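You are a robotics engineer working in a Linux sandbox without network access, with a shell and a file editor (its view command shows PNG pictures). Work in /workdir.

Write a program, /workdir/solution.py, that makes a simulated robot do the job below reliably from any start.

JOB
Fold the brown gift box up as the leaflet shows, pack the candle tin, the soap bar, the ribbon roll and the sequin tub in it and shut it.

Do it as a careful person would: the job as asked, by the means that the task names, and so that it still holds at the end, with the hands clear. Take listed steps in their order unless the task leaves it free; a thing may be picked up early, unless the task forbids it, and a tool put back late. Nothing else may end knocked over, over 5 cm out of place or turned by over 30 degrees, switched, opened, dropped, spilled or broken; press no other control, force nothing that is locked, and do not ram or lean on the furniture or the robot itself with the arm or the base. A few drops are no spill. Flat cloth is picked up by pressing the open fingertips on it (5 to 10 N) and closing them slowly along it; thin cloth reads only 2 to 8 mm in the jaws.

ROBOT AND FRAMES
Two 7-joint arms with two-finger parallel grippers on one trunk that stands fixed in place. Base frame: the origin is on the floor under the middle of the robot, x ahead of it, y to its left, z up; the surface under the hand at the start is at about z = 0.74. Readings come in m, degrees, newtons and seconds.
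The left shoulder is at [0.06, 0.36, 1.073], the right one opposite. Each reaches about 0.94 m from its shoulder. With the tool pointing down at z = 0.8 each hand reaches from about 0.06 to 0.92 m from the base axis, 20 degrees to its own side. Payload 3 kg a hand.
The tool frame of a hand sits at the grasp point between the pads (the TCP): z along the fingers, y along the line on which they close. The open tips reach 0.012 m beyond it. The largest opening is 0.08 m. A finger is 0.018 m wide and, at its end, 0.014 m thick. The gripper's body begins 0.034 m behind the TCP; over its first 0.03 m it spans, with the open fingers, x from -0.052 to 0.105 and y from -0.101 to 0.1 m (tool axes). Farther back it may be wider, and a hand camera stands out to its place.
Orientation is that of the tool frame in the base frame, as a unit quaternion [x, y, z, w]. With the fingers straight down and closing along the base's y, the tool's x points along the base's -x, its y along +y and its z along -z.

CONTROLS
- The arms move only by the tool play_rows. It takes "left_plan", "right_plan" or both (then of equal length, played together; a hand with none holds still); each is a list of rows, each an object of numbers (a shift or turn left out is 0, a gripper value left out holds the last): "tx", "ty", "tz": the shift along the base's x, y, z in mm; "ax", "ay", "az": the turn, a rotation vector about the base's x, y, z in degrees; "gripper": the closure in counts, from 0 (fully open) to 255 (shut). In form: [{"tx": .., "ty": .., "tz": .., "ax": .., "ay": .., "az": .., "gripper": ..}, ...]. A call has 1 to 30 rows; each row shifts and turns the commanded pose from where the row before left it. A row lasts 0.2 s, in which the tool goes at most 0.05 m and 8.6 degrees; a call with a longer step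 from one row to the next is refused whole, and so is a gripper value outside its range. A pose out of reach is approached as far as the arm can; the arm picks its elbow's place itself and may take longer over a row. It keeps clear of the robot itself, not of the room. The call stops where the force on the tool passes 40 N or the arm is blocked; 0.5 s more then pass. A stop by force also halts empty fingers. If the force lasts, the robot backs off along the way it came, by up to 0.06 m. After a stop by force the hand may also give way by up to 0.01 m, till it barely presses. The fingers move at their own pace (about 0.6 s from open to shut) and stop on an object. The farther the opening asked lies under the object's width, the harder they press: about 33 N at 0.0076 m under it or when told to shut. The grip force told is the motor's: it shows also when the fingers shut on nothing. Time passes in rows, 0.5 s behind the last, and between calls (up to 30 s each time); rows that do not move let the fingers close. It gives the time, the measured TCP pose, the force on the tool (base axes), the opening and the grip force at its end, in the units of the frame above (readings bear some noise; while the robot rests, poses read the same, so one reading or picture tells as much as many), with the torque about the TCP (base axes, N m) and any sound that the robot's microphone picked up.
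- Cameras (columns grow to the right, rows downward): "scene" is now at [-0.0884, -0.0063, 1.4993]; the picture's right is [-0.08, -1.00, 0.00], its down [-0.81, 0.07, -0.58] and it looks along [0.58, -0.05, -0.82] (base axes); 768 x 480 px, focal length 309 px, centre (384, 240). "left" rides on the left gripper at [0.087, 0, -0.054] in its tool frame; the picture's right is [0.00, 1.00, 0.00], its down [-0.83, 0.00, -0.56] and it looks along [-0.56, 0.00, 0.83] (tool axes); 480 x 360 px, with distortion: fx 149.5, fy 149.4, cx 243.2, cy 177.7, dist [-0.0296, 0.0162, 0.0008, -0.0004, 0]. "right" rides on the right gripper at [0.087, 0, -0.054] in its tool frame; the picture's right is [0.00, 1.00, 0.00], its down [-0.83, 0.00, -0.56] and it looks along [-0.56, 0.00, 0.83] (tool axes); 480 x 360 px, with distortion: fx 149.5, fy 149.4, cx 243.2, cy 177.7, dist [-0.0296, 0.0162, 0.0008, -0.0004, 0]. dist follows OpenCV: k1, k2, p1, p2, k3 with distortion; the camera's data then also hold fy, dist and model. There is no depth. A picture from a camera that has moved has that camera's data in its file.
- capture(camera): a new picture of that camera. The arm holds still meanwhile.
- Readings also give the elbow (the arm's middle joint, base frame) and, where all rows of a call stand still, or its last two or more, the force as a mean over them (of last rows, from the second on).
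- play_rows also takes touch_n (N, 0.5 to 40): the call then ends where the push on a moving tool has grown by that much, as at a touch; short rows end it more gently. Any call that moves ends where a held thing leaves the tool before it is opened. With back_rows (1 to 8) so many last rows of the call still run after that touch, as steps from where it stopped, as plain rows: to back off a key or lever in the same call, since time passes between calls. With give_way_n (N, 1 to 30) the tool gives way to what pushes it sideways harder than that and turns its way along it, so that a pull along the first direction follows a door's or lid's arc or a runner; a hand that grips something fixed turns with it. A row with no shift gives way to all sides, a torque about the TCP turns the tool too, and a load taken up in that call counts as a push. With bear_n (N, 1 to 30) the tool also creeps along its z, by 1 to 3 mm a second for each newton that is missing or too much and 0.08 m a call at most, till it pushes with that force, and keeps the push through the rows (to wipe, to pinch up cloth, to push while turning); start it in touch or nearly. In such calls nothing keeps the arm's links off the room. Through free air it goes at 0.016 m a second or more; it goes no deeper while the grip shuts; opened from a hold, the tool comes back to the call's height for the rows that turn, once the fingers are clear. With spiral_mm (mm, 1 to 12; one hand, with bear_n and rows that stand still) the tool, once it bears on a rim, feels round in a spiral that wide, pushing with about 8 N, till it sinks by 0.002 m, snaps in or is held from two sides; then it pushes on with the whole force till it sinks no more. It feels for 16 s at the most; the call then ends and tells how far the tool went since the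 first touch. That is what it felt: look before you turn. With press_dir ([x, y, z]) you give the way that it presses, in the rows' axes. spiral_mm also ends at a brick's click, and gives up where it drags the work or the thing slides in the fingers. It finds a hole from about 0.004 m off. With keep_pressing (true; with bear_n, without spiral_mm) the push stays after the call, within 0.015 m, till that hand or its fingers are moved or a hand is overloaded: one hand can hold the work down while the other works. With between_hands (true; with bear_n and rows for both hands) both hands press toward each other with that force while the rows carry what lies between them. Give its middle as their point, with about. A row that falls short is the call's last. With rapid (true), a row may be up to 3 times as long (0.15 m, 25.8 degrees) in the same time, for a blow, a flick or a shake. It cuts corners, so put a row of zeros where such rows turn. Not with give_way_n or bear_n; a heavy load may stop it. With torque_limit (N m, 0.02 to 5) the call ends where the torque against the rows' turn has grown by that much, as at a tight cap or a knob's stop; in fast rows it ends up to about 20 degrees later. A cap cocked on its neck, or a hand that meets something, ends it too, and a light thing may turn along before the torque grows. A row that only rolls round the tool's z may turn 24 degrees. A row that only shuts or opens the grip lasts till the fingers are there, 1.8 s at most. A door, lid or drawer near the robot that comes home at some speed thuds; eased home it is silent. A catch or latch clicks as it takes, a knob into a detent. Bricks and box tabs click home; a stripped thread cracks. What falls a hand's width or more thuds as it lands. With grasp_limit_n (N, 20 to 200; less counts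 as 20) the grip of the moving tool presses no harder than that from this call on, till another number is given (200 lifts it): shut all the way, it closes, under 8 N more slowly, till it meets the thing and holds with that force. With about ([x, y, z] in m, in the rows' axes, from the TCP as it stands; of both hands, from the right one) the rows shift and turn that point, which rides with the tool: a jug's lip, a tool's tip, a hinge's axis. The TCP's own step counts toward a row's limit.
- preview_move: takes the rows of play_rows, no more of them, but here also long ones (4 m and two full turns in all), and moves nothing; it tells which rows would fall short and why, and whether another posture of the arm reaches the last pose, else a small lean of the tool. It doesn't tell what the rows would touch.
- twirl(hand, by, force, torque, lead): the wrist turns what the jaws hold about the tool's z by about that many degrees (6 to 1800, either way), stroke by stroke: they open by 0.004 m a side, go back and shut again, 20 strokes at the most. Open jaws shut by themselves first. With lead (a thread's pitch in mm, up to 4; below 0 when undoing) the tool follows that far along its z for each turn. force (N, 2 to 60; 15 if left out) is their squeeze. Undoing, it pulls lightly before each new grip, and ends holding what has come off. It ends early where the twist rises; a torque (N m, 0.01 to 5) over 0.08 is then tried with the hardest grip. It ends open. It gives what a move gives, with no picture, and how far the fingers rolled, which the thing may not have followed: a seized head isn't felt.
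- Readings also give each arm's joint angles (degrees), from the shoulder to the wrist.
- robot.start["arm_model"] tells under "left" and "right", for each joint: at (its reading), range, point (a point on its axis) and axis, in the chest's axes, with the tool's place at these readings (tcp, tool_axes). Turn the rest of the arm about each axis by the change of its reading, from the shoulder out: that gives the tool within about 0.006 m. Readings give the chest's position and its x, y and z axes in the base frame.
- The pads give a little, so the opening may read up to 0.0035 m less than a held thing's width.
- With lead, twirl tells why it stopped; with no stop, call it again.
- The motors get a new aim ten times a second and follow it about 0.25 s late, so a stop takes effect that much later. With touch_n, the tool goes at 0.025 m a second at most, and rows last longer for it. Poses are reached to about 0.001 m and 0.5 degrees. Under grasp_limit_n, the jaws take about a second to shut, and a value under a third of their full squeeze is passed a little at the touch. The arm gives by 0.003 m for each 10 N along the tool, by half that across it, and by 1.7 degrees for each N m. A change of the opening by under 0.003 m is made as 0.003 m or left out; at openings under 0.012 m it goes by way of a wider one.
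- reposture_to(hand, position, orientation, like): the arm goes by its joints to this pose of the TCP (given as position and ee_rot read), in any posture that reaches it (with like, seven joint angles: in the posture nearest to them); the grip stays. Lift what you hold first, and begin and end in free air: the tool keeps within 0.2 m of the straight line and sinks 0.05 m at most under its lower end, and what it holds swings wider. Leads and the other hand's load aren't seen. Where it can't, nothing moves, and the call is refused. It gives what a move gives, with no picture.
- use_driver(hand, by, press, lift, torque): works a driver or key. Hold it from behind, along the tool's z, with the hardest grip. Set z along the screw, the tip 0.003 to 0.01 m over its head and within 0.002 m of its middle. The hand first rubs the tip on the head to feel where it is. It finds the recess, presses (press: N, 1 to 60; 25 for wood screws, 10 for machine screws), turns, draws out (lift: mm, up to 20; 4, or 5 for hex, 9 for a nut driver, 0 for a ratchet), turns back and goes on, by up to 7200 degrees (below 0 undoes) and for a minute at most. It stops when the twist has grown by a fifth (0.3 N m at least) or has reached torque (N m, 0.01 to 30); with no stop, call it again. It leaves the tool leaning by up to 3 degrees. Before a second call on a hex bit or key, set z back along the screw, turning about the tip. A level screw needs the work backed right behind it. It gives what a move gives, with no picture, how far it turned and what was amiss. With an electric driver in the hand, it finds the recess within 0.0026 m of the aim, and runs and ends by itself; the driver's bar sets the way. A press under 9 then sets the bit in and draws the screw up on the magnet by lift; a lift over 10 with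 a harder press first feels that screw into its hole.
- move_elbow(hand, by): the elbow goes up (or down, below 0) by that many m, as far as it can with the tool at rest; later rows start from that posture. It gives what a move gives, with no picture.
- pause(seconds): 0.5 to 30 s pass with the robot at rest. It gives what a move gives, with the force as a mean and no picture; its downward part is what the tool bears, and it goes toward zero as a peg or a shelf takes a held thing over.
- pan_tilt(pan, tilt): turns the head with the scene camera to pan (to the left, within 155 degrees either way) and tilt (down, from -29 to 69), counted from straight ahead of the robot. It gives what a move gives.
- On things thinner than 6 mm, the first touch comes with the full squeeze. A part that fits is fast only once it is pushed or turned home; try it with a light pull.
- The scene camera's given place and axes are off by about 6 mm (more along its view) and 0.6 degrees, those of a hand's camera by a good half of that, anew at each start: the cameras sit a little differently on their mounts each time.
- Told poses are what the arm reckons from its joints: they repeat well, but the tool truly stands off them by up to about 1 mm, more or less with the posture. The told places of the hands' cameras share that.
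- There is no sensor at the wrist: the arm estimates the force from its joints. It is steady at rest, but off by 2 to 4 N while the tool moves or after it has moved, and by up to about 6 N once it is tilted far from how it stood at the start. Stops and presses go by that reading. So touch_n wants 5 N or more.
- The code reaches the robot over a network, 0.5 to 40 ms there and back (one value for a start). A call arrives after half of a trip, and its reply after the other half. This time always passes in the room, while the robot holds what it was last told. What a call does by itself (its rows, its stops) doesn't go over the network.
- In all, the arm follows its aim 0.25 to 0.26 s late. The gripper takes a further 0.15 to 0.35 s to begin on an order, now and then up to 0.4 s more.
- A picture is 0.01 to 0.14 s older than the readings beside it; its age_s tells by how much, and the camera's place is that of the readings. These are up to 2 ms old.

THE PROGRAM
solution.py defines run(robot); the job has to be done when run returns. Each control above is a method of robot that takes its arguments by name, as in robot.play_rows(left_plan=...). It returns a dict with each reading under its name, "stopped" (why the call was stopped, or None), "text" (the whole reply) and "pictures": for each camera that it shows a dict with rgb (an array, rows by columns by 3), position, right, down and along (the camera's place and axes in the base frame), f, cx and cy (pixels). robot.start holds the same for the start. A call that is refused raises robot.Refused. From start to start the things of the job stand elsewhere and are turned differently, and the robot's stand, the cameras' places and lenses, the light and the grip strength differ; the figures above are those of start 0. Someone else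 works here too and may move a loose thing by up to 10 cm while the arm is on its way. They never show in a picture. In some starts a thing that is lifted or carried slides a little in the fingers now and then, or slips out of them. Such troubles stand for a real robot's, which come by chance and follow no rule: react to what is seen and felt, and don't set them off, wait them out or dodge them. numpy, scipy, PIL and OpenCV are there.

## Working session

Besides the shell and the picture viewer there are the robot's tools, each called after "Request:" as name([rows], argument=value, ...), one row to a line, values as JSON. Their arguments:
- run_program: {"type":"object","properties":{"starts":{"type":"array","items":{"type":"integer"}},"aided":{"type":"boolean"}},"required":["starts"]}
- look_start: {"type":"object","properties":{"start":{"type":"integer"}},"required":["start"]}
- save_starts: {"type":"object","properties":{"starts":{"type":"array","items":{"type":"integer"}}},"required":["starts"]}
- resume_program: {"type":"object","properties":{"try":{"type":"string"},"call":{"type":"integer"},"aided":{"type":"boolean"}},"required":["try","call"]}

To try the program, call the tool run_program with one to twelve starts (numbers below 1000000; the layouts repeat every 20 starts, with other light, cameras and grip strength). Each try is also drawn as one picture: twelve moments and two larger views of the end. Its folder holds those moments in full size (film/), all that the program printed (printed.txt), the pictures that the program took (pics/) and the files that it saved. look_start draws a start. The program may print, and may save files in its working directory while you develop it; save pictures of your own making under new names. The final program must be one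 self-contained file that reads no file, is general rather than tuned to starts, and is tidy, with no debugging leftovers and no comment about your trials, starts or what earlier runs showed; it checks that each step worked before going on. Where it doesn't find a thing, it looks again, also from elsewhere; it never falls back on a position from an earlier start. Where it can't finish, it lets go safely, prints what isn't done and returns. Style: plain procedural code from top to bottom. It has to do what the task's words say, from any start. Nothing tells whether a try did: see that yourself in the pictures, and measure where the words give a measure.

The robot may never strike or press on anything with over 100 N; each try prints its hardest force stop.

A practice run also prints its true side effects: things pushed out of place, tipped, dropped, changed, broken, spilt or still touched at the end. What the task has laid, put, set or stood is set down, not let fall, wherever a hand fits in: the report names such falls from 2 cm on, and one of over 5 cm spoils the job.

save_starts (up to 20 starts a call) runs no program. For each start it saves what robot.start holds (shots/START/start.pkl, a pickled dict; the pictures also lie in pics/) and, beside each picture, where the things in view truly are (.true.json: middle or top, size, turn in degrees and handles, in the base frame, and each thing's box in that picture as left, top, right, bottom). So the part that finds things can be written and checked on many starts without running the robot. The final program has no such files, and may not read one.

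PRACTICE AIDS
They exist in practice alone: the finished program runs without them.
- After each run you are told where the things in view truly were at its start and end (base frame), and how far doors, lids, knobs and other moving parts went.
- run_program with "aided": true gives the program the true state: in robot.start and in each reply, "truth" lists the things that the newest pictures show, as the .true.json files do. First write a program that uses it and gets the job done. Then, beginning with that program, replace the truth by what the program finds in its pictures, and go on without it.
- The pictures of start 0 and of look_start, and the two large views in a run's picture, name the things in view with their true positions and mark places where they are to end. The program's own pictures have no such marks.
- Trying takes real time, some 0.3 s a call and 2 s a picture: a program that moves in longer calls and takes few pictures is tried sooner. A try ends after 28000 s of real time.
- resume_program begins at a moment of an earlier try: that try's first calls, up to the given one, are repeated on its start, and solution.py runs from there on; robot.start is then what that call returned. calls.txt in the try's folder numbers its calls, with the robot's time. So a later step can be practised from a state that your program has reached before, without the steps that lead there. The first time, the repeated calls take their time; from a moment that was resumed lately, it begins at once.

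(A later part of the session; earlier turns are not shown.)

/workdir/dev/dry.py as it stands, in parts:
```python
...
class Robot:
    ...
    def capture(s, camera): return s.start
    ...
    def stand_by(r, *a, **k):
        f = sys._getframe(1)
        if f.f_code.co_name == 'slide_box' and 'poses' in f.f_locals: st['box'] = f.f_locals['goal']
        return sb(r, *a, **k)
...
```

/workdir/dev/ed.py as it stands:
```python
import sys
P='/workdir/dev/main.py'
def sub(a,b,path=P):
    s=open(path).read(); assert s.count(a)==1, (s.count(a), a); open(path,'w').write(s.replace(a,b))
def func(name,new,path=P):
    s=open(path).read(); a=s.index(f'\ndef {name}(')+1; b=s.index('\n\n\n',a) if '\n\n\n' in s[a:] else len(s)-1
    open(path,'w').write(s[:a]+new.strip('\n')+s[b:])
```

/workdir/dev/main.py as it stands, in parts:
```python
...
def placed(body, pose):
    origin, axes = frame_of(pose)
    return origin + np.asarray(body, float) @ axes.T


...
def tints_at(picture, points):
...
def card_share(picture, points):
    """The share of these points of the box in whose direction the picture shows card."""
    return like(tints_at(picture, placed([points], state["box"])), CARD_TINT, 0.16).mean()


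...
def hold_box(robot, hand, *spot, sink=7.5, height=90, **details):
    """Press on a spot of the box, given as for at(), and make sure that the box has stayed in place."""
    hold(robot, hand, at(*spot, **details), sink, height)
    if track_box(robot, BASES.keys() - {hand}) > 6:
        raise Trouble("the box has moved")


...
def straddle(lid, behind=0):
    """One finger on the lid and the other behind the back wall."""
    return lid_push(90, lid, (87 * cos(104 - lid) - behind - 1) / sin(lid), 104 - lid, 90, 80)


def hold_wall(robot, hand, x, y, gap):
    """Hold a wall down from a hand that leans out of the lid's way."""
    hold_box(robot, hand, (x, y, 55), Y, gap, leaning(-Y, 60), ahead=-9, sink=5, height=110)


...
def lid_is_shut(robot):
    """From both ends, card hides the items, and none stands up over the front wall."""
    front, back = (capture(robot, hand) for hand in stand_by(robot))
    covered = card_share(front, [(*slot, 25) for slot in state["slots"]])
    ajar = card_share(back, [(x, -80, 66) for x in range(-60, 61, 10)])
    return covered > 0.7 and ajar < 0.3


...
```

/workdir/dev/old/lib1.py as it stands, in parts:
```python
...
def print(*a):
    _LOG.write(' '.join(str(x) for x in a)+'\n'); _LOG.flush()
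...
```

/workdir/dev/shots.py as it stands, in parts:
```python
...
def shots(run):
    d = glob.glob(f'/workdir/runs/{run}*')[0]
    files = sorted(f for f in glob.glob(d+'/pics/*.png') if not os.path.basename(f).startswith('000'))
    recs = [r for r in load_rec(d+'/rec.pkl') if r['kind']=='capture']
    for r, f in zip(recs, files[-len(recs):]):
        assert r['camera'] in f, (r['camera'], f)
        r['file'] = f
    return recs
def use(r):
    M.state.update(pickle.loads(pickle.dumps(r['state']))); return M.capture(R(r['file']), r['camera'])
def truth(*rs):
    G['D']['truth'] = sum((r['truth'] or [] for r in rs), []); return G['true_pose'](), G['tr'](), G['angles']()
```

```bash
cd /workdir; sed -n 640,1000p dev/main.py
```

```text
            for a in np.linspace(105, final, 4)]
    way = [shifted(stop, offset) for stop in way]
    move(robot, hand, way + way[-1:] * 30, speed=50)
    move(robot, hand, way[-2:-5:-1] + [corner(8, length - 10, 105), corner(8, 78, 105)], speed=80)
    return pinch(robot, hand, hinge - 10 * camera + (length - 16) * Z, camera, lean)


def fold_side(robot, sx):
    front, back = stand_by(robot)
    hold_box(robot, back, (-sx * 25, 70, CARD), -X, 80)
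    state["bodies"].pop("sides", None)
    return crease(robot, front, (sx * 96.5, -78), sx * X, 53.5, -Y, 166, 10, sx < 0)


def turn_ear(robot, hand, sx):
    """Turn a front ear between the jaws; a push would tip the loose side in and jam the ear on the card below."""
    fingers = leaning(sx * X, 7)

    def on_ear(angle, gap):
        ray = Rotation.from_rotvec(sx * angle * fingers, degrees=True).apply(-Y)
        return at((sx * 96.5, -88, CARD / 2) - 32 * fingers + 34 * ray, ray, gap, fingers)

    move(robot, hand, over_to(hand, on_ear(-25, 56)))
    if 1.5 < set_jaws(robot, hand, 0, grasp_limit_n=20) < 6:
        move(robot, hand, [on_ear(angle, 0) for angle in [*range(-20, 101, 6), *[100] * 15, 90, 80, 70, 60]])
    set_jaws(robot, hand, 30, grasp_limit_n=200)


def push_ear(robot, hand, sx, sy, first, final):
    """Push an ear round, so far that it springs back to square."""
    hinge = np.array([sx * 100, sy * 88.0, 36.0])
    out, along = sx * X, sy * Y

    def push(angle):
        ray = along * cos(angle) - out * sin(angle)
        normal = out * cos(angle) + along * sin(angle)
        return at(hinge + 42 * ray + normal * (CARD / 2 + FINGER * abs(normal[0]) + 9 * abs(normal[1])), along, 0)

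    move(robot, hand, over_to(hand, push(first)))
    move(robot, hand, [push(a) for a in np.linspace(first, final, 14)] + [push(final)] * 15, speed=60)
    move(robot, hand, [push(120), push(100), push(70), raised(push(70), 90)], speed=100)


def fold_front_ears(robot):
    front, back = stand_by(robot)
    hold_box(robot, back, (0, 145, CARD), -X, 80)
    for sx in (1, -1):
        turn_ear(robot, front, sx)
        push_ear(robot, front, sx, -1, 15, 158)
    sides = [pinch(robot, front, (sx * 96, -55, 38), -Y) for sx in (-1, 1)]
    return all(sides + [pinch(robot, front, (sx * 62, -89.7, 38), -X) for sx in (1, -1)])


def roll_front_wall(robot):
    """Raise the front wall, roll its inner half over the ears and press the tabs home.

    The inner half is curled before the wall is upright, since a wall pushed past upright levers the ears into its way.
    """
    def face(wall, curl, reach):
        angles = np.array([wall, wall + curl / 2, wall + curl, wall + curl - 90])
        lengths = np.array([53.1, 7.1, reach, CARD / 2])
        return np.array([0, -91.8 - lengths @ cos(angles), CARD / 2 + lengths @ sin(angles)])

    def push(wall, curl, reach, lean):
        return at(face(wall, curl, reach), -X, 56, leaning(-Y, lean), 28 + FINGER, Y)

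    def squeeze(x, wall, curl, reach, lean, slack=0):
        point = face(wall, curl, reach) + x * X
        gap = ((point[1] + 93.2) * sin(wall) + point[2] * cos(wall)) / sin(wall + lean) + slack
        return at(point, -X, gap, leaning(-Y, lean), gap / 2, Y)

    front, back = stand_by(robot)
    hold_box(robot, back, (-56, 105, CARD), -X, 80)
    state["bodies"].pop("front wall", None)
    arc = [push(a, a, 51, -2) for a in np.linspace(0, 19, 12)]
    arc += [push(*stage) for stage in np.linspace((19, 19, 51, -2), (30, 32, 51, -8), 9)[1:]]
    lift_edge(robot, front, arc, -Y, 12)
    for stage in ((30, 42, 50, -20), (30, 60, 47, -22), (33, 82, 45, -22), (40, 102, 43, -12), (53, 102, 43, 2)):
        move(robot, front, [push(*stage)], speed=50)
    for stage in ((65, 98, 31, 20, 17), (73, 96, 30, 36, 17), (87, 84, 28, 32)):
        move(robot, front, [squeeze(0, *stage)] * 3, speed=30)
    for stage in ((87, 84, 28, 32), (87, 98, 28, 27), (86, 110, 29, 24), (86, 120, 31, 20), (86, 130, 34, 15),
                  (87, 140, 38, 10), (87, 148, 42, 5), (88, 155, 46, 0)):
        move(robot, front, [squeeze(32, *stage)] * 3, speed=30)
    for _ in range(4):
        if seat_tabs(robot, front):
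            state["bodies"]["tray"] = TRAY
            return True
    return False


def seat_tabs(robot, hand):
    """Squeeze the doubled wall, rising so that its tabs ride over the floor, and press it down till both click."""
    state["clicks"] = 0
    move(robot, hand, [at((32, -94.5 + gap / 2, 22 - gap / 3), -X, gap) for gap in np.repeat((28, 24, 20, 16, 12), 2)], speed=30)
    if 7 < set_jaws(robot, hand, 0) < 12:
        press = [pressed(hand, at((32, y, 10), -X, 13), sink) for y, sink in ((-92, -7), (-92.5, 3), (-94.5, 5), (-91, 10))]
        move(robot, hand, press + press[-1:] * 4, speed=10)
    move(robot, hand, [at((32, -88.5, 20), -X, 13), *[at((32, -86, 20), -X, 32)] * 4], speed=30)
    return state["clicks"] >= 2


def fold_back_ears(robot):
    front, back = stand_by(robot)
    hold_box(robot, front, (0, -88.3, 56), -Y, 70, leaning(-Y, 8), ahead=5, sink=6)
    for sx in (1, -1):
        push_ear(robot, back, sx, 1, -65, 155)
    return all([pinch(robot, back, (sx * 58, 87.5, 36), -X) for sx in (-1, 1)])


def fold_near_wing(robot):
    front, back = stand_by(robot)
    hold_box(robot, back, (0, 314, CARD), Y, 80, leaning(Y, 25), ahead=9)
    return crease(robot, front, (-92, 194), -X, 45, -Y, 160, 10, True)


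def fold_far_wing(robot):
    front, back = stand_by(robot)
    hold_box(robot, front, (0, 194, CARD), -X, 80, leaning(Y, 3), 54, Y, sink=11)
    state["bodies"].pop("wings", None)
    return crease(robot, back, (92, 288), X, 45, Y, 160, 20)


def fold_flap(robot):
    front, back = stand_by(robot)
    hold_box(robot, front, (0, 194, CARD), -X, 80, leaning(Y, 3), 54, Y, sink=11)
    state["bodies"].pop("flap", None)
    return crease(robot, back, (56, 317.2), Y, 45.5, -X, 135)


# The back wall and the lid

# The way of the hand behind the lid: back wall, lid, distance from the lid's crease, lean, roll, opening.
LID_WAY = np.array([(5, 0, 162, 45, 0, 0), (20, 2, 159, 55, 0, 0), (45, 10, 156, 55, 0, 0), (62, 14, 152, 45, 0, 0),
                    (90, 18, 135, 35, 90, 0), (90, 45, 95, 35, 90, 80), (90, 58, 62, 35, 90, 80), (90, 64, 64, 40, 90, 80)])


def lid_point(x, wall, lid, along, inward):
    angles = np.array([wall, wall + lid, wall + lid + 90])
    lengths = np.array([53, along, inward])
    return np.array([x, 91.4 + lengths @ cos(angles), CARD / 2 + lengths @ sin(angles)])


def lid_push(wall, lid, along, lean, roll, gap):
    point = lid_point(0, wall, lid, along, -CARD / 2 - 8 * abs(sin(wall + lid + lean)))
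    return at(point, -Y * cos(roll) - X * sin(roll), gap, leaning(Y, lean), (gap + FINGER) / 2 * sin(roll), -Y)


def lid_way(first, last):
    stages = np.linspace(first, last, int(abs(last - first) * 6) + 1)
    return [lid_push(*(np.interp(stage, range(len(LID_WAY)), column) for column in LID_WAY.T)) for stage in stages]


def straddle(lid, behind=0):
    """One finger on the lid and the other behind the back wall."""
    return lid_push(90, lid, (87 * cos(104 - lid) - behind - 1) / sin(lid), 104 - lid, 90, 80)


def hold_wall(robot, hand, x, y, gap):
    """Hold a wall down from a hand that leans out of the lid's way."""
    hold_box(robot, hand, (x, y, 55), Y, gap, leaning(-Y, 60), ahead=-9, sink=5, height=110)


def behind_lid():
    return shifted(lid_way(0, 0)[0], 55 * frame_of(state["box"])[1] @ Y)


def open_lid(robot, hand):
    """Press the lid back, out of the way of the hands."""
    way = [at(lid_point(0, wall, 0, 45, CARD / 2 + 3), -X, 0, leaning(-Y, 0.6 * wall)) for wall in range(70, -1, -10)]
    move(robot, hand, over_to(hand, way[0], 260))
    move(robot, hand, way + way[-1:] * 12 + way[:-5:-1], speed=80)


def raise_back_wall(robot):
    """Lift the lid by a wing till a hand fits under it, push the back wall upright, and open the lid for packing."""
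    def on_wing(wall, gap):
        return at(lid_point(sx * 92, wall, wall / 5, 125, 24), Y, gap, leaning(Y, 20 - wall))

    front, back = stand_by(robot)
    sx = 1 if state["box"][0] < 520 else -1
    hold_wall(robot, front, sx * 96.5, -52, 0)
    move(robot, back, over_to(back, on_wing(0, 30)))
    if not 1.5 < set_jaws(robot, back, 0, grasp_limit_n=20) < 6:
        return False
    state["bodies"] = {"tray": TRAY}
    move(robot, back, [on_wing(wall, 0) for wall in [*range(5, 56, 5), *[55] * 10, 45, 35, 22]], speed=100)
    set_jaws(robot, back, 30, grasp_limit_n=200)
    move(robot, back, over_to(back, behind_lid(), 200))
    move(robot, back, lid_way(0, 0) * 3 + lid_way(0, 4) + lid_way(4, 4) * 5, speed=100)
    upright = card_share(capture(robot, front), [lid_point(x, 90, 18, 45, 0) for x in range(-80, 81, 10)]) > 0.8
    move(robot, back, lid_way(4, 0.5) + [behind_lid()], speed=100)
    open_lid(robot, back)
    return upright


def lid_is_shut(robot):
    """From both ends, card hides the items, and none stands up over the front wall."""
    front, back = (capture(robot, hand) for hand in stand_by(robot))
    covered = card_share(front, [(*slot, 25) for slot in state["slots"]])
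    ajar = card_share(back, [(x, -80, 66) for x in range(-60, 61, 10)])
    return covered > 0.7 and ajar < 0.3


def shut_lid(robot):
    """Swing the lid over, bend its flap in behind the front wall with the other hand, and lay it home."""
    def tuck(*spots):
        move(robot, front, [at((0, y, z), Y, 70, leaning(-Y, 60), ahead=-9) for y, z in spots], speed=35)

    front, back = stand_by(robot)
    hold_wall(robot, front, 0, -91.5, 70)
    move(robot, back, over_to(back, behind_lid(), 200), grasp_limit_n=200)
    move(robot, back, lid_way(0, 0) * 3 + lid_way(0, 7), speed=100)
    move(robot, back, [straddle(64)], speed=30)
    tuck((-90, 59), (-130, 62), (-130, 76))
    move(robot, back, [straddle(72)], speed=60)
    tuck((-112, 72), (-99, 63), (-86, 60))
    move(robot, back, [straddle(lid) for lid in np.arange(72.5, 78.1, 0.5)])
    tuck((-110, 62))
    move(robot, back, [straddle(lid) for lid in range(79, 95)] + [straddle(94)] * 15)
    move(robot, back, [straddle(88, 5), straddle(80, 5)], speed=40)
    move(robot, back, [raised(straddle(80, 15), 170)])
    return lid_is_shut(robot)


# The job

STEPS = [
    ("find the box", survey),
    *((f"make room by the {name}", put_aside, name) for name in ITEMS),
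    ("slide the box square", slide_box),
    ("fold the far side up", fold_side, 1),
    ("fold the near side up", fold_side, -1),
    ("fold the front ears in", fold_front_ears),
    ("fold the front wall up and roll it over", roll_front_wall),
    ("fold the back ears in", fold_back_ears),
    ("fold the near wing in", fold_near_wing),
    ("fold the far wing in", fold_far_wing),
    ("fold the flap in", fold_flap),
    ("fold the back wall up", raise_back_wall),
    *((f"pack the {name}", pack, name) for name in ITEMS),
    ("shut the lid", shut_lid),
]


def attempt(robot, step, *details):
    """Do a step, up to five times, till its check passes; gives None, or else why it failed."""
    for _ in range(5):
        try:
            if step(robot, *details):
                return None
            reason = "its check failed"
        except (Trouble, robot.Refused) as trouble:
            reason = str(trouble)
        state["aim"] = {hand: (*measured(hand), state["aim"][hand][2]) for hand in BASES}
        for hand in BASES:
            let_go(robot, hand)
    return reason


def run(robot):
    state.update(reading=robot.start, clicks=0, edge=0, pink={}, mount={}, items={}, slots=[], bodies=dict(PANELS))
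    state["aim"] = {hand: (*measured(hand), opening(hand)) for hand in BASES}
    for number, (words, *step) in enumerate(STEPS):
        reason = attempt(robot, *step)
        if reason:
            print(f"Could not {words}: {reason}. Not done:", "; ".join(rest[0] for rest in STEPS[number:]))
            return
    print("The box is folded, packed and shut.")
```

View /workdir/start0/pics/000_scene.png

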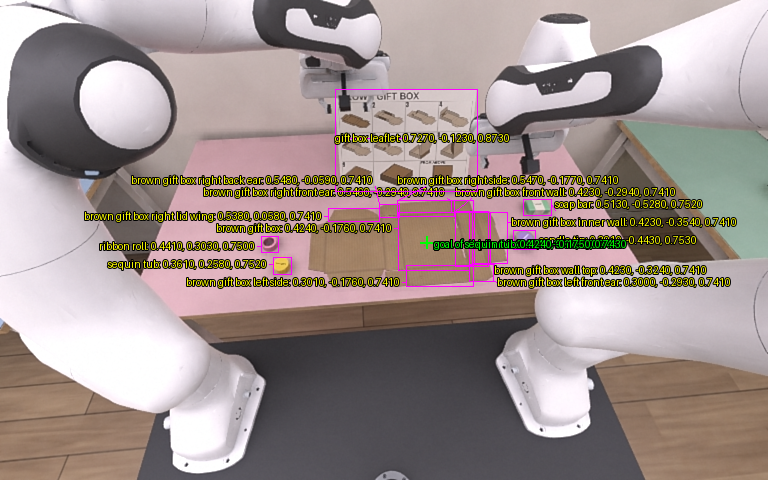

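```bash
cd /workdir; ls; ls dev; cat dev/dbg.py; cat dev/last.sh; cat dev/build.py; cat dev/shots.py
```

```text
dev
pics
runs
shots
solution.py
start0
build.py
build.sh
dbg.py
dry.py
drys.sh
ed.py
kin.py
last.sh
layouts.pkl
layouts.py
main.py
old
py
shots.py
vis.py

import pickle, sys, base64, copy, zlib
np.set_printoptions(suppress=True, precision=1, linewidth=200)
_LOG = open('log.txt', 'w'); _REC = open('rec.pkl', 'wb')
def log(*a):
    _LOG.write(' '.join(str(x) for x in a)+'\n'); _LOG.flush()
SHORT = {'left side':'Ls','right side':'Rs','left front ear':'Lfe','right front ear':'Rfe','left back ear':'Lbe','right back ear':'Rbe','front wall':'fw','wall top':'top','inner wall':'in','back wall':'bw','lid':'lid','lid flap':'flap','left lid wing':'Lw','right lid wing':'Rw'}
D = dict(truth=[], n=0, last={}, fails=0, maxfails=1, until=99, first=0)
def tr():
    return {t['name'].replace('brown gift box', '').strip(): t for t in D['truth']}
def true_pose():
    T = tr()
    M = {'front wall': (0,-91.8), 'back wall': (0,91.4), 'left side': (-96.5,0), 'right side': (96.5,0)}
    flat = lambda *n: all(k in T and abs(T[k]['now'])<3 for k in n)
    if flat('front wall'): M['wall top'] = (0,-144.9)
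    if flat('back wall'): M['lid'] = (0,144.4)
    if flat('back wall','lid'): M['lid flap'] = (0,317.2); M['left lid wing'] = (-92,231); M['right lid wing'] = (92,231)
    A = [M[k] for k in M if k in T]; B = [T[k]['pivot'][:2] for k in M if k in T]
    if '' in T: A.append((0,0)); B.append(T['']['centre'][:2])
    if len(A) < 2: return None
    A = np.array(A)@[1,1j]; B = np.array(B)@[1,1j]*1000
    w = np.sum((B-B.mean())*np.conj(A-A.mean())); w /= abs(w)
    o = B.mean()-w*A.mean()
    return np.array([o.real, o.imag, (np.degrees(np.angle(w))+90)%360-90])
def angles():
    return {SHORT[k]: t['now'] for k, t in tr().items() if 'now' in t}
def fmt(v): return '[' + ' '.join(f'{x:.1f}' for x in v) + ']'
def watch(r, plans):
    W = dict(c=(999,'',''), j=(999,''), e=0)
    q = {h: np.radians(r[h+'_joint angles']) for h in BASES}
    P = {h: list(fk(h, q[h])) for h in plans}
    for i in range(max(map(len, plans.values()))):
        for h, rows in plans.items():
            P[h][0] = P[h][0] + [rows[i][k] for k in ('tx','ty','tz')]
            P[h][1] = Rotation.from_rotvec([rows[i][k] for k in ('ax','ay','az')], degrees=True).as_matrix() @ P[h][1]
            q[h], e = ik(h, q[h], *P[h]); W['e'] = max(W['e'], e)
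            m = np.degrees(np.minimum(q[h]-LIM[:,0], LIM[:,1]-q[h]))
            if m.min() < W['j'][0]: W['j'] = (m.min(), h[0]+str(m.argmin()+1))
        W['c'] = min(W['c'], clearance(q['left'], q['right']))
    return (' CLR %.0f %s %s' % W['c'] if W['c'][0] < 25 else '') + (' LIM %.0f %s' % W['j'] if W['j'][0] < 8 else '') + (' IKERR %.0f' % W['e'] if W['e'] > 2 else '')
def where():
    f = sys._getframe(2); names = []
    while f and f.f_code.co_name not in ('attempt', 'run', 'logged'):
        if f.f_code.co_name not in ('move', 'move_both', '<listcomp>', 'call'): names.append(f.f_code.co_name)
        f = f.f_back
    return '/'.join(names[::-1][-2:])
class Proxy:
    def __init__(s, robot): s.robot = robot; s.Refused = robot.Refused; s.start = robot.start
    def __getattr__(s, name):
        def call(**k):
            plans = {h: k[h+'_plan'] for h in BASES if h+'_plan' in k}
            w = watch(state['reading'], plans) if plans else ''
            try: r = getattr(s.robot, name)(**k)
            except s.Refused as e:
                log('  !! REFUSED', name, e); raise
            D['n'] += 1
            if 'truth' in r: D['truth'] = (D['truth'] if name == 'capture' and D.get('prev') == 'capture' else []) + r['truth']
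            D['prev'] = name
            if name == 'capture':
                pickle.dump(dict(n=D['n'], kind='capture', camera=k['camera'], truth=r.get('truth'), where=where(), state={a: b for a, b in state.items() if a in ('pink','mount','box','edge','bodies','items')}), _REC); _REC.flush()
                return r
            line = f"{D['n']} {where()} t={r['time']:.0f}"
            o, F = frame_of(state.get('box', (0,0,0)))
            for h in plans:
                line += f" {h[0]} {fmt(F.T@(1000*np.array(r[h+'_position'])-o))} F{fmt(F.T@r[h+'_force'])} w={r[h+'_gripper_width']*1000:.1f}"
            for h in BASES.keys()-plans:
                if np.linalg.norm(np.array(r[h+'_force'])-D['last'].get(h, 0)) > 5: line += f" (hold F{fmt(F.T@r[h+'_force'])})"; D['last'][h] = np.array(r[h+'_force'])
            for h in plans: D['last'][h] = np.array(r[h+'_force'])
            if 'hand' in k: line += f" {k['hand']} {fmt(state['reading'][k['hand']+'_joint angles'])} -> {fmt(r[k['hand']+'_joint angles'])} {fmt(1000*np.array(r[k['hand']+'_position'])-state['aim'][k['hand']][0])}"
            for a, v in sorted(angles().items()):
                if abs(v-D['last'].get(a, 0)) > 1.4: line += f' {a}={v:.0f}'; D['last'][a] = v
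            tp = true_pose()
            if tp is not None and 'box' in state and np.any(abs(tp-D['last'].get('pose', 0)) > (2,2,1)):
                line += f" box{fmt(tp-state['box'])}"; D['last']['pose'] = tp
            if tr().get('', {}).get('tilt', 0) > 1: line += f" tilt={tr()['']['tilt']}"
            for n in ITEMS:
                if n in tr():
                    c = np.array(tr()[n]['centre'])*1000
                    if np.linalg.norm(c-D['last'].get(n, c)) > 2: line += f" {n[:4]}{fmt(F.T@(c-o))}/{tr()[n]['tilt']}"
                    D['last'][n] = c
            log(line + w)
            extra = [l for l in r['text'].split('\n') if not l.startswith(('time','left_','right_','chest','head','left joints','right joints','taken','stops so far'))]
            if extra: log('  !!', extra)
            return r
        return call
_track, _spot, _attempt, _run = track_box, spot_item, attempt, run
def track_box(robot, hands):
    d = _track(robot, hands); tp = true_pose()
    log(f"  track moved {d:.1f} pose {fmt(state['box'])}" + (f" err {fmt(state['box']-tp)}" if tp is not None else ''), *[f'{a}={v:.0f}' for a, v in sorted(angles().items()) if abs(v) > 2.5 and abs(v-90) > 1.5])
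    return d
def spot_item(pictures, name):
    ok = _spot(pictures, name); s = f'  spot {name} {ok}'
    if ok: s += f" {fmt(state['items'][name])}"
    if ok and name in tr():
        e = state['items'][name] - [*np.array(tr()[name]['centre'][:2])*1000, tr()[name]['yaw']]; e[2] = (e[2]+90)%180-90
        s += f" err {fmt(e[:2+(name=='soap bar')])}"
    log(s); return ok
_share = card_share
def card_share(picture, points):
    s = _share(picture, points); log(f'  card share {s:.2f}'); return s
class Enough(BaseException): pass
def attempt(robot, step, *details):
    k = [i for i, s in enumerate(STEPS) if (s[1].__name__, s[2:]) == (step.__name__, details)][0]
    if k < D['first']: return None
    if k == D['first'] and 'saved' in D:
        state.update(pickle.loads(zlib.decompress(base64.b64decode(D['saved']))))
    pickle.dump(dict(n=D['n'], kind='step', k=k, state=dict(state, reading={a: b for a, b in state['reading'].items() if a not in ('pictures',)})), _REC); _REC.flush()
    if k > D['until']: raise Enough
    def logged(robot, *details):
        if D['fails'] >= D['maxfails']: raise Enough
        log(f'== {k}', step.__name__, *details)
        try: ok = step(robot, *details) or D.get('dry')
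        except (Trouble, robot.Refused) as e:
            log('== TROUBLE', e); D['fails'] += 1; raise
        if not ok: log('== FAILED'); D['fails'] += 1
        return ok
    return _attempt(robot, logged, *details)
def run(robot):
    robot = Proxy(robot); D['truth'] = robot.start.get('truth', [])
    if 'saved' in D: robot.start = pickle.loads(zlib.decompress(base64.b64decode(D['saved'])))['reading']
    try: _run(robot)
    except Enough: pass
    if not D.get('dry'):
        for c in ('left', 'right', 'scene'): robot.capture(camera=c)
    log('== end', angles())
#!/bin/bash
# last.sh [from step] [start]: compact log of the newest run
r=$(ls /workdir/runs | tail -1 | cut -d_ -f1); d=$(ls -d /workdir/runs/${r}_start${2:-*} | tail -1); echo $d
sed -n "/^== ${1:-0} /,\$p" $d/log.txt | awk '/stand_by|\/rise|let_go/ && !/CLR|LIM|IKERR|box\[|[a-zA-Z][a-vx-z]=|[a-zA-Z]w=|\]\// {next} {print}' | sed -E 's/^([0-9]+) [a-z_]+\//\1 /; s/the commanded pose.*//'
"""build.py [until=K] [maxfails=N] [resume=TRY:STEP] [exp=FILE]"""
import sys, pickle, base64, zlib; sys.path.insert(0,'/workdir/dev')
from kin import load_rec
s = ''.join(open(f'/workdir/dev/{n}.py').read() for n in ('main','kin','dbg'))
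for a in sys.argv[1:]:
    k, v = a.split('=')
    if k == 'resume':
        t, step = v.split(':'); r = [r for r in load_rec(f'/workdir/runs/{t}/rec.pkl') if r['kind']=='step' and r['k']==int(step)][0]
        s += f"D.update(first={step}, n={r['n']}, saved={base64.b64encode(zlib.compress(pickle.dumps(r['state'])))!r})\n"; print('resume', t, 'call', r['n'])
    elif k == 'exp': s += open(v).read() + "\nSTEPS[:] = [(s[0], globals()[s[1].__name__], *s[2:]) for s in STEPS]\n"
    else: s += f"D[{k!r}] = {v}\n"
open('/workdir/solution.py','w').write(s)
"""Load the captures of a run together with the program's state at the time."""
import sys, os, json, glob, pickle, numpy as np
sys.path.insert(0,'/workdir/dev')
from PIL import Image
from kin import load_rec
import main as M
src = open('/workdir/dev/dbg.py').read()
G = dict(np=np, D={}); exec(src[src.index('SHORT ='):src.index('D = dict')]+src[src.index('def tr():'):src.index('def watch')], G)
np.set_printoptions(suppress=True, precision=1, linewidth=200)
class R:
    def __init__(s, f): s.f = f
    def capture(s, camera):
        p = json.load(open(s.f[:-4]+'.json')); p['rgb'] = np.array(Image.open(s.f).convert('RGB')); return {'pictures': {camera: p}}
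def shots(run):
    d = glob.glob(f'/workdir/runs/{run}*')[0]
    files = sorted(f for f in glob.glob(d+'/pics/*.png') if not os.path.basename(f).startswith('000'))
    recs = [r for r in load_rec(d+'/rec.pkl') if r['kind']=='capture']
    for r, f in zip(recs, files[-len(recs):]):
        assert r['camera'] in f, (r['camera'], f)
        r['file'] = f
    return recs
def use(r):
    M.state.update(pickle.loads(pickle.dumps(r['state']))); return M.capture(R(r['file']), r['camera'])
def truth(*rs):
    G['D']['truth'] = sum((r['truth'] or [] for r in rs), []); return G['true_pose'](), G['tr'](), G['angles']()
```

```bash
cd /workdir; dev/py - <<'E'
from shots import *
import cv2
recs = shots('067')
for r in recs[-7:]: print(r['n'], r['camera'], r['where'], r['file'])
ims=[cv2.imread(r['file']) for r in recs[-5:-3]]
cv2.imwrite('/tmp/a.png', np.hstack(ims))
E
```

```text
533 left track_box/capture /workdir/runs/067_start8/pics/596_left.png
534 right track_box/capture /workdir/runs/067_start8/pics/597_right.png
535 right <genexpr>/capture /workdir/runs/067_start8/pics/598_right.png
536 left <genexpr>/capture /workdir/runs/067_start8/pics/599_left.png
541 left  /workdir/runs/067_start8/pics/604_left.png
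542 right  /workdir/runs/067_start8/pics/605_right.png
543 scene  /workdir/runs/067_start8/pics/606_scene.png
```

View /tmp/a.png

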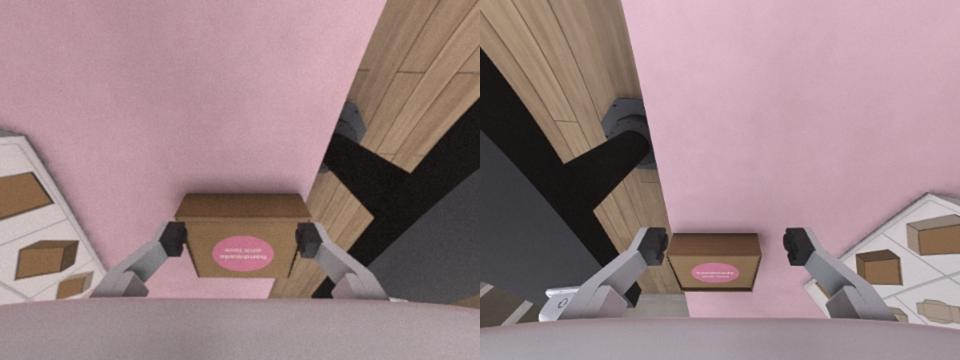

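```bash
cd /workdir; dev/py - <<'E'
from shots import *
import cv2
recs = shots('067')
out=[]
tp,T,A = truth(*recs[-5:-3]); print(tp, recs[-5]['state']['box'], A)
for r in recs[-5:-3]:
    p = use(r)
    g = np.stack(np.meshgrid(np.arange(-120,121,.5),np.arange(-120,121,.5),[56],indexing='ij'),-1)[:,:,0]
    t = M.tints_at(p, M.placed(g, tp))
    q = dict(p, tint=p['rgb'].astype(np.float32))
    im = M.tints_at(q, M.placed(g,tp))
    out.append(np.nan_to_num(im)[...,::-1])
    print(t[240-60,240], t[240,240+50], t[240, 100], t[240,380])
cv2.imwrite('/tmp/a.png', np.hstack(out))
E
```

```text
[497.6 -37.3   4. ] [497.3 -36.1   3.5] {'top': 89.1, 'fw': 89.5, 'in': 90.2, 'flap': 85.3, 'lid': 94.4, 'Ls': 89.9, 'Lw': 88.1, 'Rs': 90.4, 'bw': 87.7}
[0.2 0.1] [0.3 0.1] [ 0.  -0.3] [ 0.1 -0.3]
[0.2 0.1] [0.1 0. ] [ 0.1 -0.4] [ 0.2 -0.1][ WARN:0@0.204] global loadsave.cpp:1063 imwrite_ Unsupported depth image for selected encoder is fallbacked to CV_8U.
```

View /tmp/a.png

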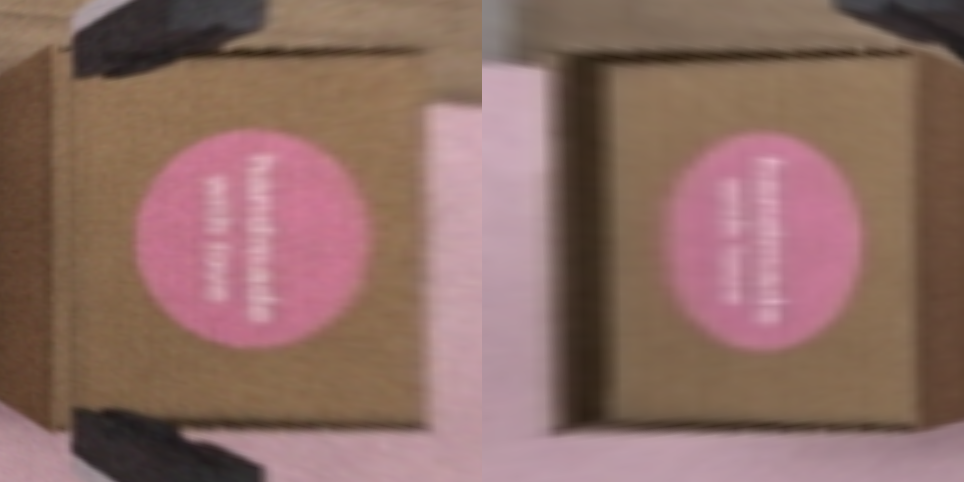

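```bash
cd /workdir; dev/py - <<'E'
from shots import *
recs = shots('067')
tp,T,A = truth(*recs[-3:]); 
for k in ('lid','back wall','lid flap','left lid wing','inner wall','', 'candle tin'):
    print(k, T.get(k))
E
dev/last.sh 19 | head -60; tail -30 runs/067_start8/printed.txt; ls runs/067_start8
```

```text
lid {'name': 'brown gift box lid', 'centre': [0.497, -0.03, 0.791], 'moves': 'turns', 'axis': [1.0, 0.07, 0.0], 'pivot': [0.491, 0.056, 0.794], 'now': 94.4, 'shut_open': [90.0, 0.0]}
back wall {'name': 'brown gift box back wall', 'centre': [0.491, 0.055, 0.768], 'moves': 'turns', 'axis': [1.0, 0.07, 0.0], 'pivot': [0.491, 0.054, 0.741], 'now': 87.7, 'shut_open': [90.0, 0.0]}
lid flap {'name': 'brown gift box lid flap', 'centre': [0.503, -0.117, 0.766], 'handles': [[0.503, -0.118, 0.751]], 'moves': 'turns', 'axis': [1.0, 0.07, 0.0], 'pivot': [0.503, -0.116, 0.788], 'now': 85.3, 'shut_open': [90.0, 0.0]}
left lid wing {'name': 'brown gift box left lid wing', 'centre': [0.405, -0.039, 0.77], 'handles': [[0.405, -0.051, 0.754]], 'moves': 'turns', 'axis': [0.07, -1.0, -0.04], 'pivot': [0.405, -0.036, 0.791], 'now': 88.1, 'shut_open': [90.0, 0.0]}
inner wall {'name': 'brown gift box inner wall', 'centre': [0.503, -0.122, 0.769], 'handles': [[0.503, -0.121, 0.75]], 'moves': 'turns', 'axis': [-1.0, -0.07, 0.0], 'pivot': [0.503, -0.122, 0.795], 'now': 90.2, 'shut_open': [90.0, 0.0]}
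 {'name': 'brown gift box', 'centre': [0.498, -0.037, 0.741], 'size': [0.193, 0.183, 0.003], 'yaw': 4.0, 'tilt': 0, 'foot_top_z': [0.74, 0.743]}
candle tin {'name': 'candle tin', 'centre': [0.534, -0.065, 0.756], 'size': [0.054, 0.054, 0.026], 'yaw': -16.0, 'tilt': 0, 'foot_top_z': [0.743, 0.769]}
/workdir/runs/067_start8
== 19 shut_lid
427 rise t=751 l [-37.7 38.9 120.2] F[-1.0 0.6 -1.4] w=79.7 r [0.5 -170.7 141.9] F[0.1 -0.3 1.2] w=79.7 Lfe=90
  track moved 0.4 pose [498.7 -33.8 3.8] err [-0.3 0.4 -0.1] Lw=87 flap=79
435 hold t=763 r [-0.3 -96.9 77.1] F[0.5 0.2 -1.0] w=69.4
436 hold t=764 r [-1.7 -97.7 69.7] F[2.5 0.8 13.9] w=69.8
  track moved 1.1 pose [499.1 -34.6 3.7] err [0.1 -0.2 -0.1] Lw=87 flap=79
438 shut_lid t=771 l [-0.1 370.1 21.4] F[-0.3 1.4 0.0] w=0.0
439 shut_lid t=778 l [-2.4 134.2 204.7] F[-1.1 0.9 0.2] w=0.0 bw=78 lid=8
440 shut_lid t=784 l [-0.2 80.3 64.6] F[-1.7 3.6 2.9] w=80.0 bw=90 lid=63
441 shut_lid t=785 l [0.4 71.7 68.8] F[1.6 3.7 2.2] w=80.0
442 tuck t=787 r [-0.8 -136.0 90.4] F[0.6 -0.5 -1.2] w=69.4
443 shut_lid t=788 l [1.2 67.3 66.6] F[-0.7 2.9 4.0] w=80.0 lid=70 box[-1.4 -3.9 -0.3] cand[32.7 -34.6 16.0]/0 soap[-40.3 -31.9 15.0]/0 ribb[32.1 33.6 13.0]/0 sequ[-39.0 34.2 15.0]/0
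444 tuck t=790 r [-1.0 -92.5 74.8] F[0.8 -0.5 -1.8] w=69.4 flap=110
445 shut_lid t=793 l [0.1 63.0 64.6] F[-3.2 2.7 3.5] w=80.0 bw=88 flap=112 lid=79
446 tuck t=794 r [-1.0 -115.9 76.6] F[0.1 0.9 -2.8] w=69.4 flap=94
447 shut_lid t=801 l [-0.0 55.3 57.1] F[-1.8 3.0 6.4] w=80.0 bw=90 flap=89 lid=92
448 shut_lid t=802 l [-0.0 55.3 57.1] F[-1.9 3.1 6.3] w=80.0
449 shut_lid t=803 l [0.2 66.7 62.3] F[0.0 0.6 1.2] w=80.0 bw=88 flap=86 lid=94
450 shut_lid t=804 l [-0.7 76.7 169.7] F[-0.9 0.5 0.5] w=80.0
  track moved 4.9 pose [497.4 -38.4 3.4] err [-0.2 0.7 -0.1] Lw=88 bw=88 flap=86 lid=94
  card share 0.50
  card share 0.00
== FAILED
== 19 shut_lid
  track moved 0.8 pose [497.2 -38.1 3.3] err [-0.4 1.0 -0.2] Lw=88 bw=88 flap=86 lid=94
473 hold t=832 r [-0.4 -97.6 77.1] F[-1.3 1.5 -1.7] w=69.4
474 hold t=834 r [-0.3 -98.6 69.8] F[0.4 1.2 14.7] w=69.8
  track moved 4.3 pose [497.4 -34.1 3.4] err [-0.2 5.0 -0.1] Lw=88 bw=88 flap=86 lid=94
476 shut_lid t=841 l [-0.2 370.0 20.7] F[-2.7 2.4 2.5] w=0.0
477 shut_lid t=847 l [-2.9 134.0 204.9] F[-1.5 1.4 2.3] w=0.0
478 shut_lid t=853 l [0.7 79.7 64.2] F[-1.3 0.7 0.0] w=79.7
479 shut_lid t=854 l [1.2 71.4 68.0] F[-1.9 0.9 0.1] w=79.7
480 tuck t=856 r [0.2 -136.9 90.5] F[0.1 -0.0 -1.0] w=69.4
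481 shut_lid t=857 l [0.7 66.1 66.1] F[-1.5 0.4 -0.4] w=79.7
482 tuck t=860 r [-0.1 -92.3 74.5] F[0.5 1.0 -2.2] w=69.4
483 shut_lid t=862 l [0.3 62.7 63.6] F[-0.4 2.4 0.4] w=79.7
484 tuck t=864 r [-0.3 -116.5 77.1] F[0.2 1.3 -2.7] w=69.4
485 shut_lid t=870 l [0.5 54.5 57.2] F[-3.9 1.9 5.5] w=79.7
486 shut_lid t=871 l [0.6 54.5 57.2] F[-4.0 1.9 5.4] w=79.7
487 shut_lid t=872 l [0.7 66.8 62.2] F[-0.8 1.8 -0.4] w=79.7
488 shut_lid t=874 l [0.3 75.6 169.6] F[-1.3 0.7 0.0] w=79.7
  track moved 2.5 pose [496.9 -36.3 3.5] err [-0.5 1.2 -0.4] Lw=88 bw=88 flap=85 lid=94
  card share 0.50
  card share 0.00
== FAILED
== 19 shut_lid
  track moved 1.0 pose [496.7 -36.9 3.7] err [-0.7 0.7 -0.2] Lw=88 bw=88 flap=85 lid=94
511 hold t=902 r [0.4 -96.4 77.6] F[1.5 -0.1 -0.7] w=69.4
512 hold t=904 r [0.1 -97.6 69.6] F[1.5 0.0 14.8] w=69.4
  track moved 2.6 pose [497.4 -34.7 3.6] err [0.0 2.8 -0.4] Lw=88 bw=88 flap=85 lid=94
514 shut_lid t=911 l [0.1 370.3 20.5] F[-1.4 1.1 1.8] w=0.0
515 shut_lid t=917 l [-2.8 134.3 204.0] F[0.5 2.1 -0.4] w=0.0
516 shut_lid t=923 l [0.5 80.0 64.0] F[-2.4 -0.2 -1.0] w=80.0
517 shut_lid t=924 l [0.3 71.6 68.1] F[-1.4 2.9 0.1] w=80.0
518 tuck t=927 r [0.3 -135.9 90.7] F[-0.1 0.2 -1.5] w=69.4
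519 shut_lid t=928 l [0.1 66.2 65.8] F[-1.0 1.0 1.7] w=80.0
520 tuck t=930 r [0.5 -92.0 74.7] F[-0.4 1.0 -2.1] w=69.4
521 shut_lid t=933 l [0.0 63.0 63.6] F[-1.8 1.4 0.8] w=80.0
522 tuck t=934 r [0.1 -116.1 76.8] F[0.9 1.5 -2.0] w=69.4
calls.txt
film
film.png
log.txt
pics
printed.txt
rec.pkl
solution.py
```

```bash
cd /workdir; dev/py - <<'E'
from ed import *
func('lid_is_shut', '''def lid_is_shut(robot):
    """From the front, the lid's round label lies level over the box; from behind, no card stands over the front wall."""
    front, back = (capture(robot, hand) for hand in stand_by(robot))
    bare = card_share(front, [(x, y, 56) for x in (-20, 0, 20) for y in range(-30, 41, 10)])
    ajar = card_share(back, [(x, -80, 66) for x in range(-60, 61, 10)])
    return bare < 0.1 and ajar < 0.3
''')
sub('range(79, 95)] + [straddle(94)] * 15', 'range(79, 94)] + [straddle(93)] * 15')
sub('''def hold_wall(robot, hand, x, y, gap):''', '''def hold_wall(robot, hand, spot, gap):''')
sub('hold_box(robot, hand, (x, y, 55), Y, gap', 'hold_box(robot, hand, spot, Y, gap')
sub('hold_wall(robot, front, sx * 96.5, -52, 0)', 'hold_wall(robot, front, (sx * 96.5, -52, 52.5), 0)')
sub('hold_wall(robot, front, 0, -91.5, 70)', 'hold_wall(robot, front, (0, -91.5, 55), 70)')
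E
python3 dev/build.py maxfails=3; cat dev/dry.py | head -80
```

```text
import sys, os, json, pickle, numpy as np
sys.path.insert(0,'/workdir/dev')
import kin
from scipy.spatial.transform import Rotation
L = pickle.load(open('/workdir/dev/layouts.pkl','rb'))
EDGE = {0:238,2:338,4:238,6:238,7:538,10:338,14:488,15:342,16:238,17:238}
class Robot:
    class Refused(Exception): pass
    def __init__(s, n):
        s.start = pickle.load(open(f'/workdir/shots/{n}/start.pkl','rb'))
        s.q = {h: np.radians(s.start[h+'_joint angles']) for h in ('left','right')}
        s.aim = {h: [np.array(s.start[h+'_position'])*1000, Rotation.from_quat(s.start[h+'_ee_rot']).as_matrix(), 80] for h in s.q}; s.t = 0
    def reading(s):
        r = dict(stopped=None, text='time click', time=round(s.t,1), pictures={})
        for h in s.q:
            p,R = kin.fk(h,s.q[h])
            r.update({h+'_position':p/1000, h+'_ee_rot':Rotation.from_matrix(R).as_quat(), h+'_force':[0,0,0], h+'_gripper_width':s.aim[h][2]/1000, h+'_joint angles':np.degrees(s.q[h])})
        return r
    def play_rows(s, left_plan=None, right_plan=None, **k):
        for h,plan in (('left',left_plan),('right',right_plan)):
            for row in plan or []:
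                a = s.aim[h]; a[0] = a[0]+[row.get(k,0) for k in ('tx','ty','tz')]
                a[1] = Rotation.from_rotvec([row.get(k,0) for k in ('ax','ay','az')],degrees=True).as_matrix()@a[1]
                a[2] = 80*(1-row['gripper']/255)
                if a[2] == 0:
                    f = sys._getframe()
                    while f:
                        if f.f_code.co_name == 'carry': a[2] = g['ITEMS'][f.f_locals['name']]['width']
                        if f.f_code.co_name == 'raise_back_wall': a[2] = 3
                        if f.f_code.co_name == 'roll_front_wall': a[2] = 9
                        f = f.f_back
                s.q[h],_ = kin.ik(h,s.q[h],a[0],a[1])
        s.t += 0.5+0.2*len(left_plan or right_plan); return s.reading()
    def reposture_to(s, hand, like, **k):
        s.q[hand],_ = kin.ik(hand, np.radians(like), *s.aim[hand][:2], iters=20); return s.reading()
    def capture(s, camera): return s.start
os.makedirs(f'/tmp/dry{os.getpid()}',exist_ok=True); os.chdir(f'/tmp/dry{os.getpid()}')
for n in map(int, sys.argv[1:]):
    g = {}; exec(compile(''.join(open(f'/workdir/dev/{m}.py').read() for m in ('main','kin','dbg')),'solution.py','exec'), g)
    T = L[n]['things']; pose = lambda k: np.array([T[k]['centre'][0]*1000, T[k]['centre'][1]*1000, (T[k]['yaw']+90)%360-90]); st = g['state']
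    def spot(p, name): st['items'].setdefault(name, pose(name)); return True
    real_map = g['map_table']
    def map_table(p, scene):
        real_map([scene], scene); st['edge'] = EDGE.get(n, L[n]['edge'][0])
    cache = {}; cap = g['capture']
    g.update(track_box=lambda r, h: 0, spot_item=spot, map_table=map_table, search_box=lambda *a: pose('brown gift box'), fit_box=lambda *a: (pose('brown gift box'), 9999), capture=lambda r, c: cache.get(c) or cache.setdefault(c, cap(r, c)), lid_is_shut=lambda *a: True)
    sb = g['stand_by']
    def stand_by(r, *a, **k):
        f = sys._getframe(1)
        if f.f_code.co_name == 'slide_box' and 'poses' in f.f_locals: st['box'] = f.f_locals['goal']
        return sb(r, *a, **k)
    g['stand_by'] = stand_by; g['D']['dry'] = True
    R = Robot(n); g['run'](R)
    print('#### start', n, 'edge', st['edge'], 't', round(R.t), 'calls', g['D']['n']); out = {}
    for l in open('log.txt'):
        if l.startswith('=='): step = l[3:].strip()
        if 'TROUBLE' in l: print(l.strip())
        for w in (' CLR',' LIM',' IKERR'):
            if w in l:
                v = l[l.find(w):].split(); key = (step, w); val = (float(v[1])*(-1 if w==' IKERR' else 1), ' '.join(v[:{' CLR':4,' LIM':3,' IKERR':2}[w]]), ' '.join(l.split()[:2]))
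                out[key] = min(out.get(key, val), val)
    for (step, w), v in out.items(): print('  ', step, '|', v[1], '|', v[2])
    os.system(f'cp log.txt /tmp/drylog{n}.txt')
```

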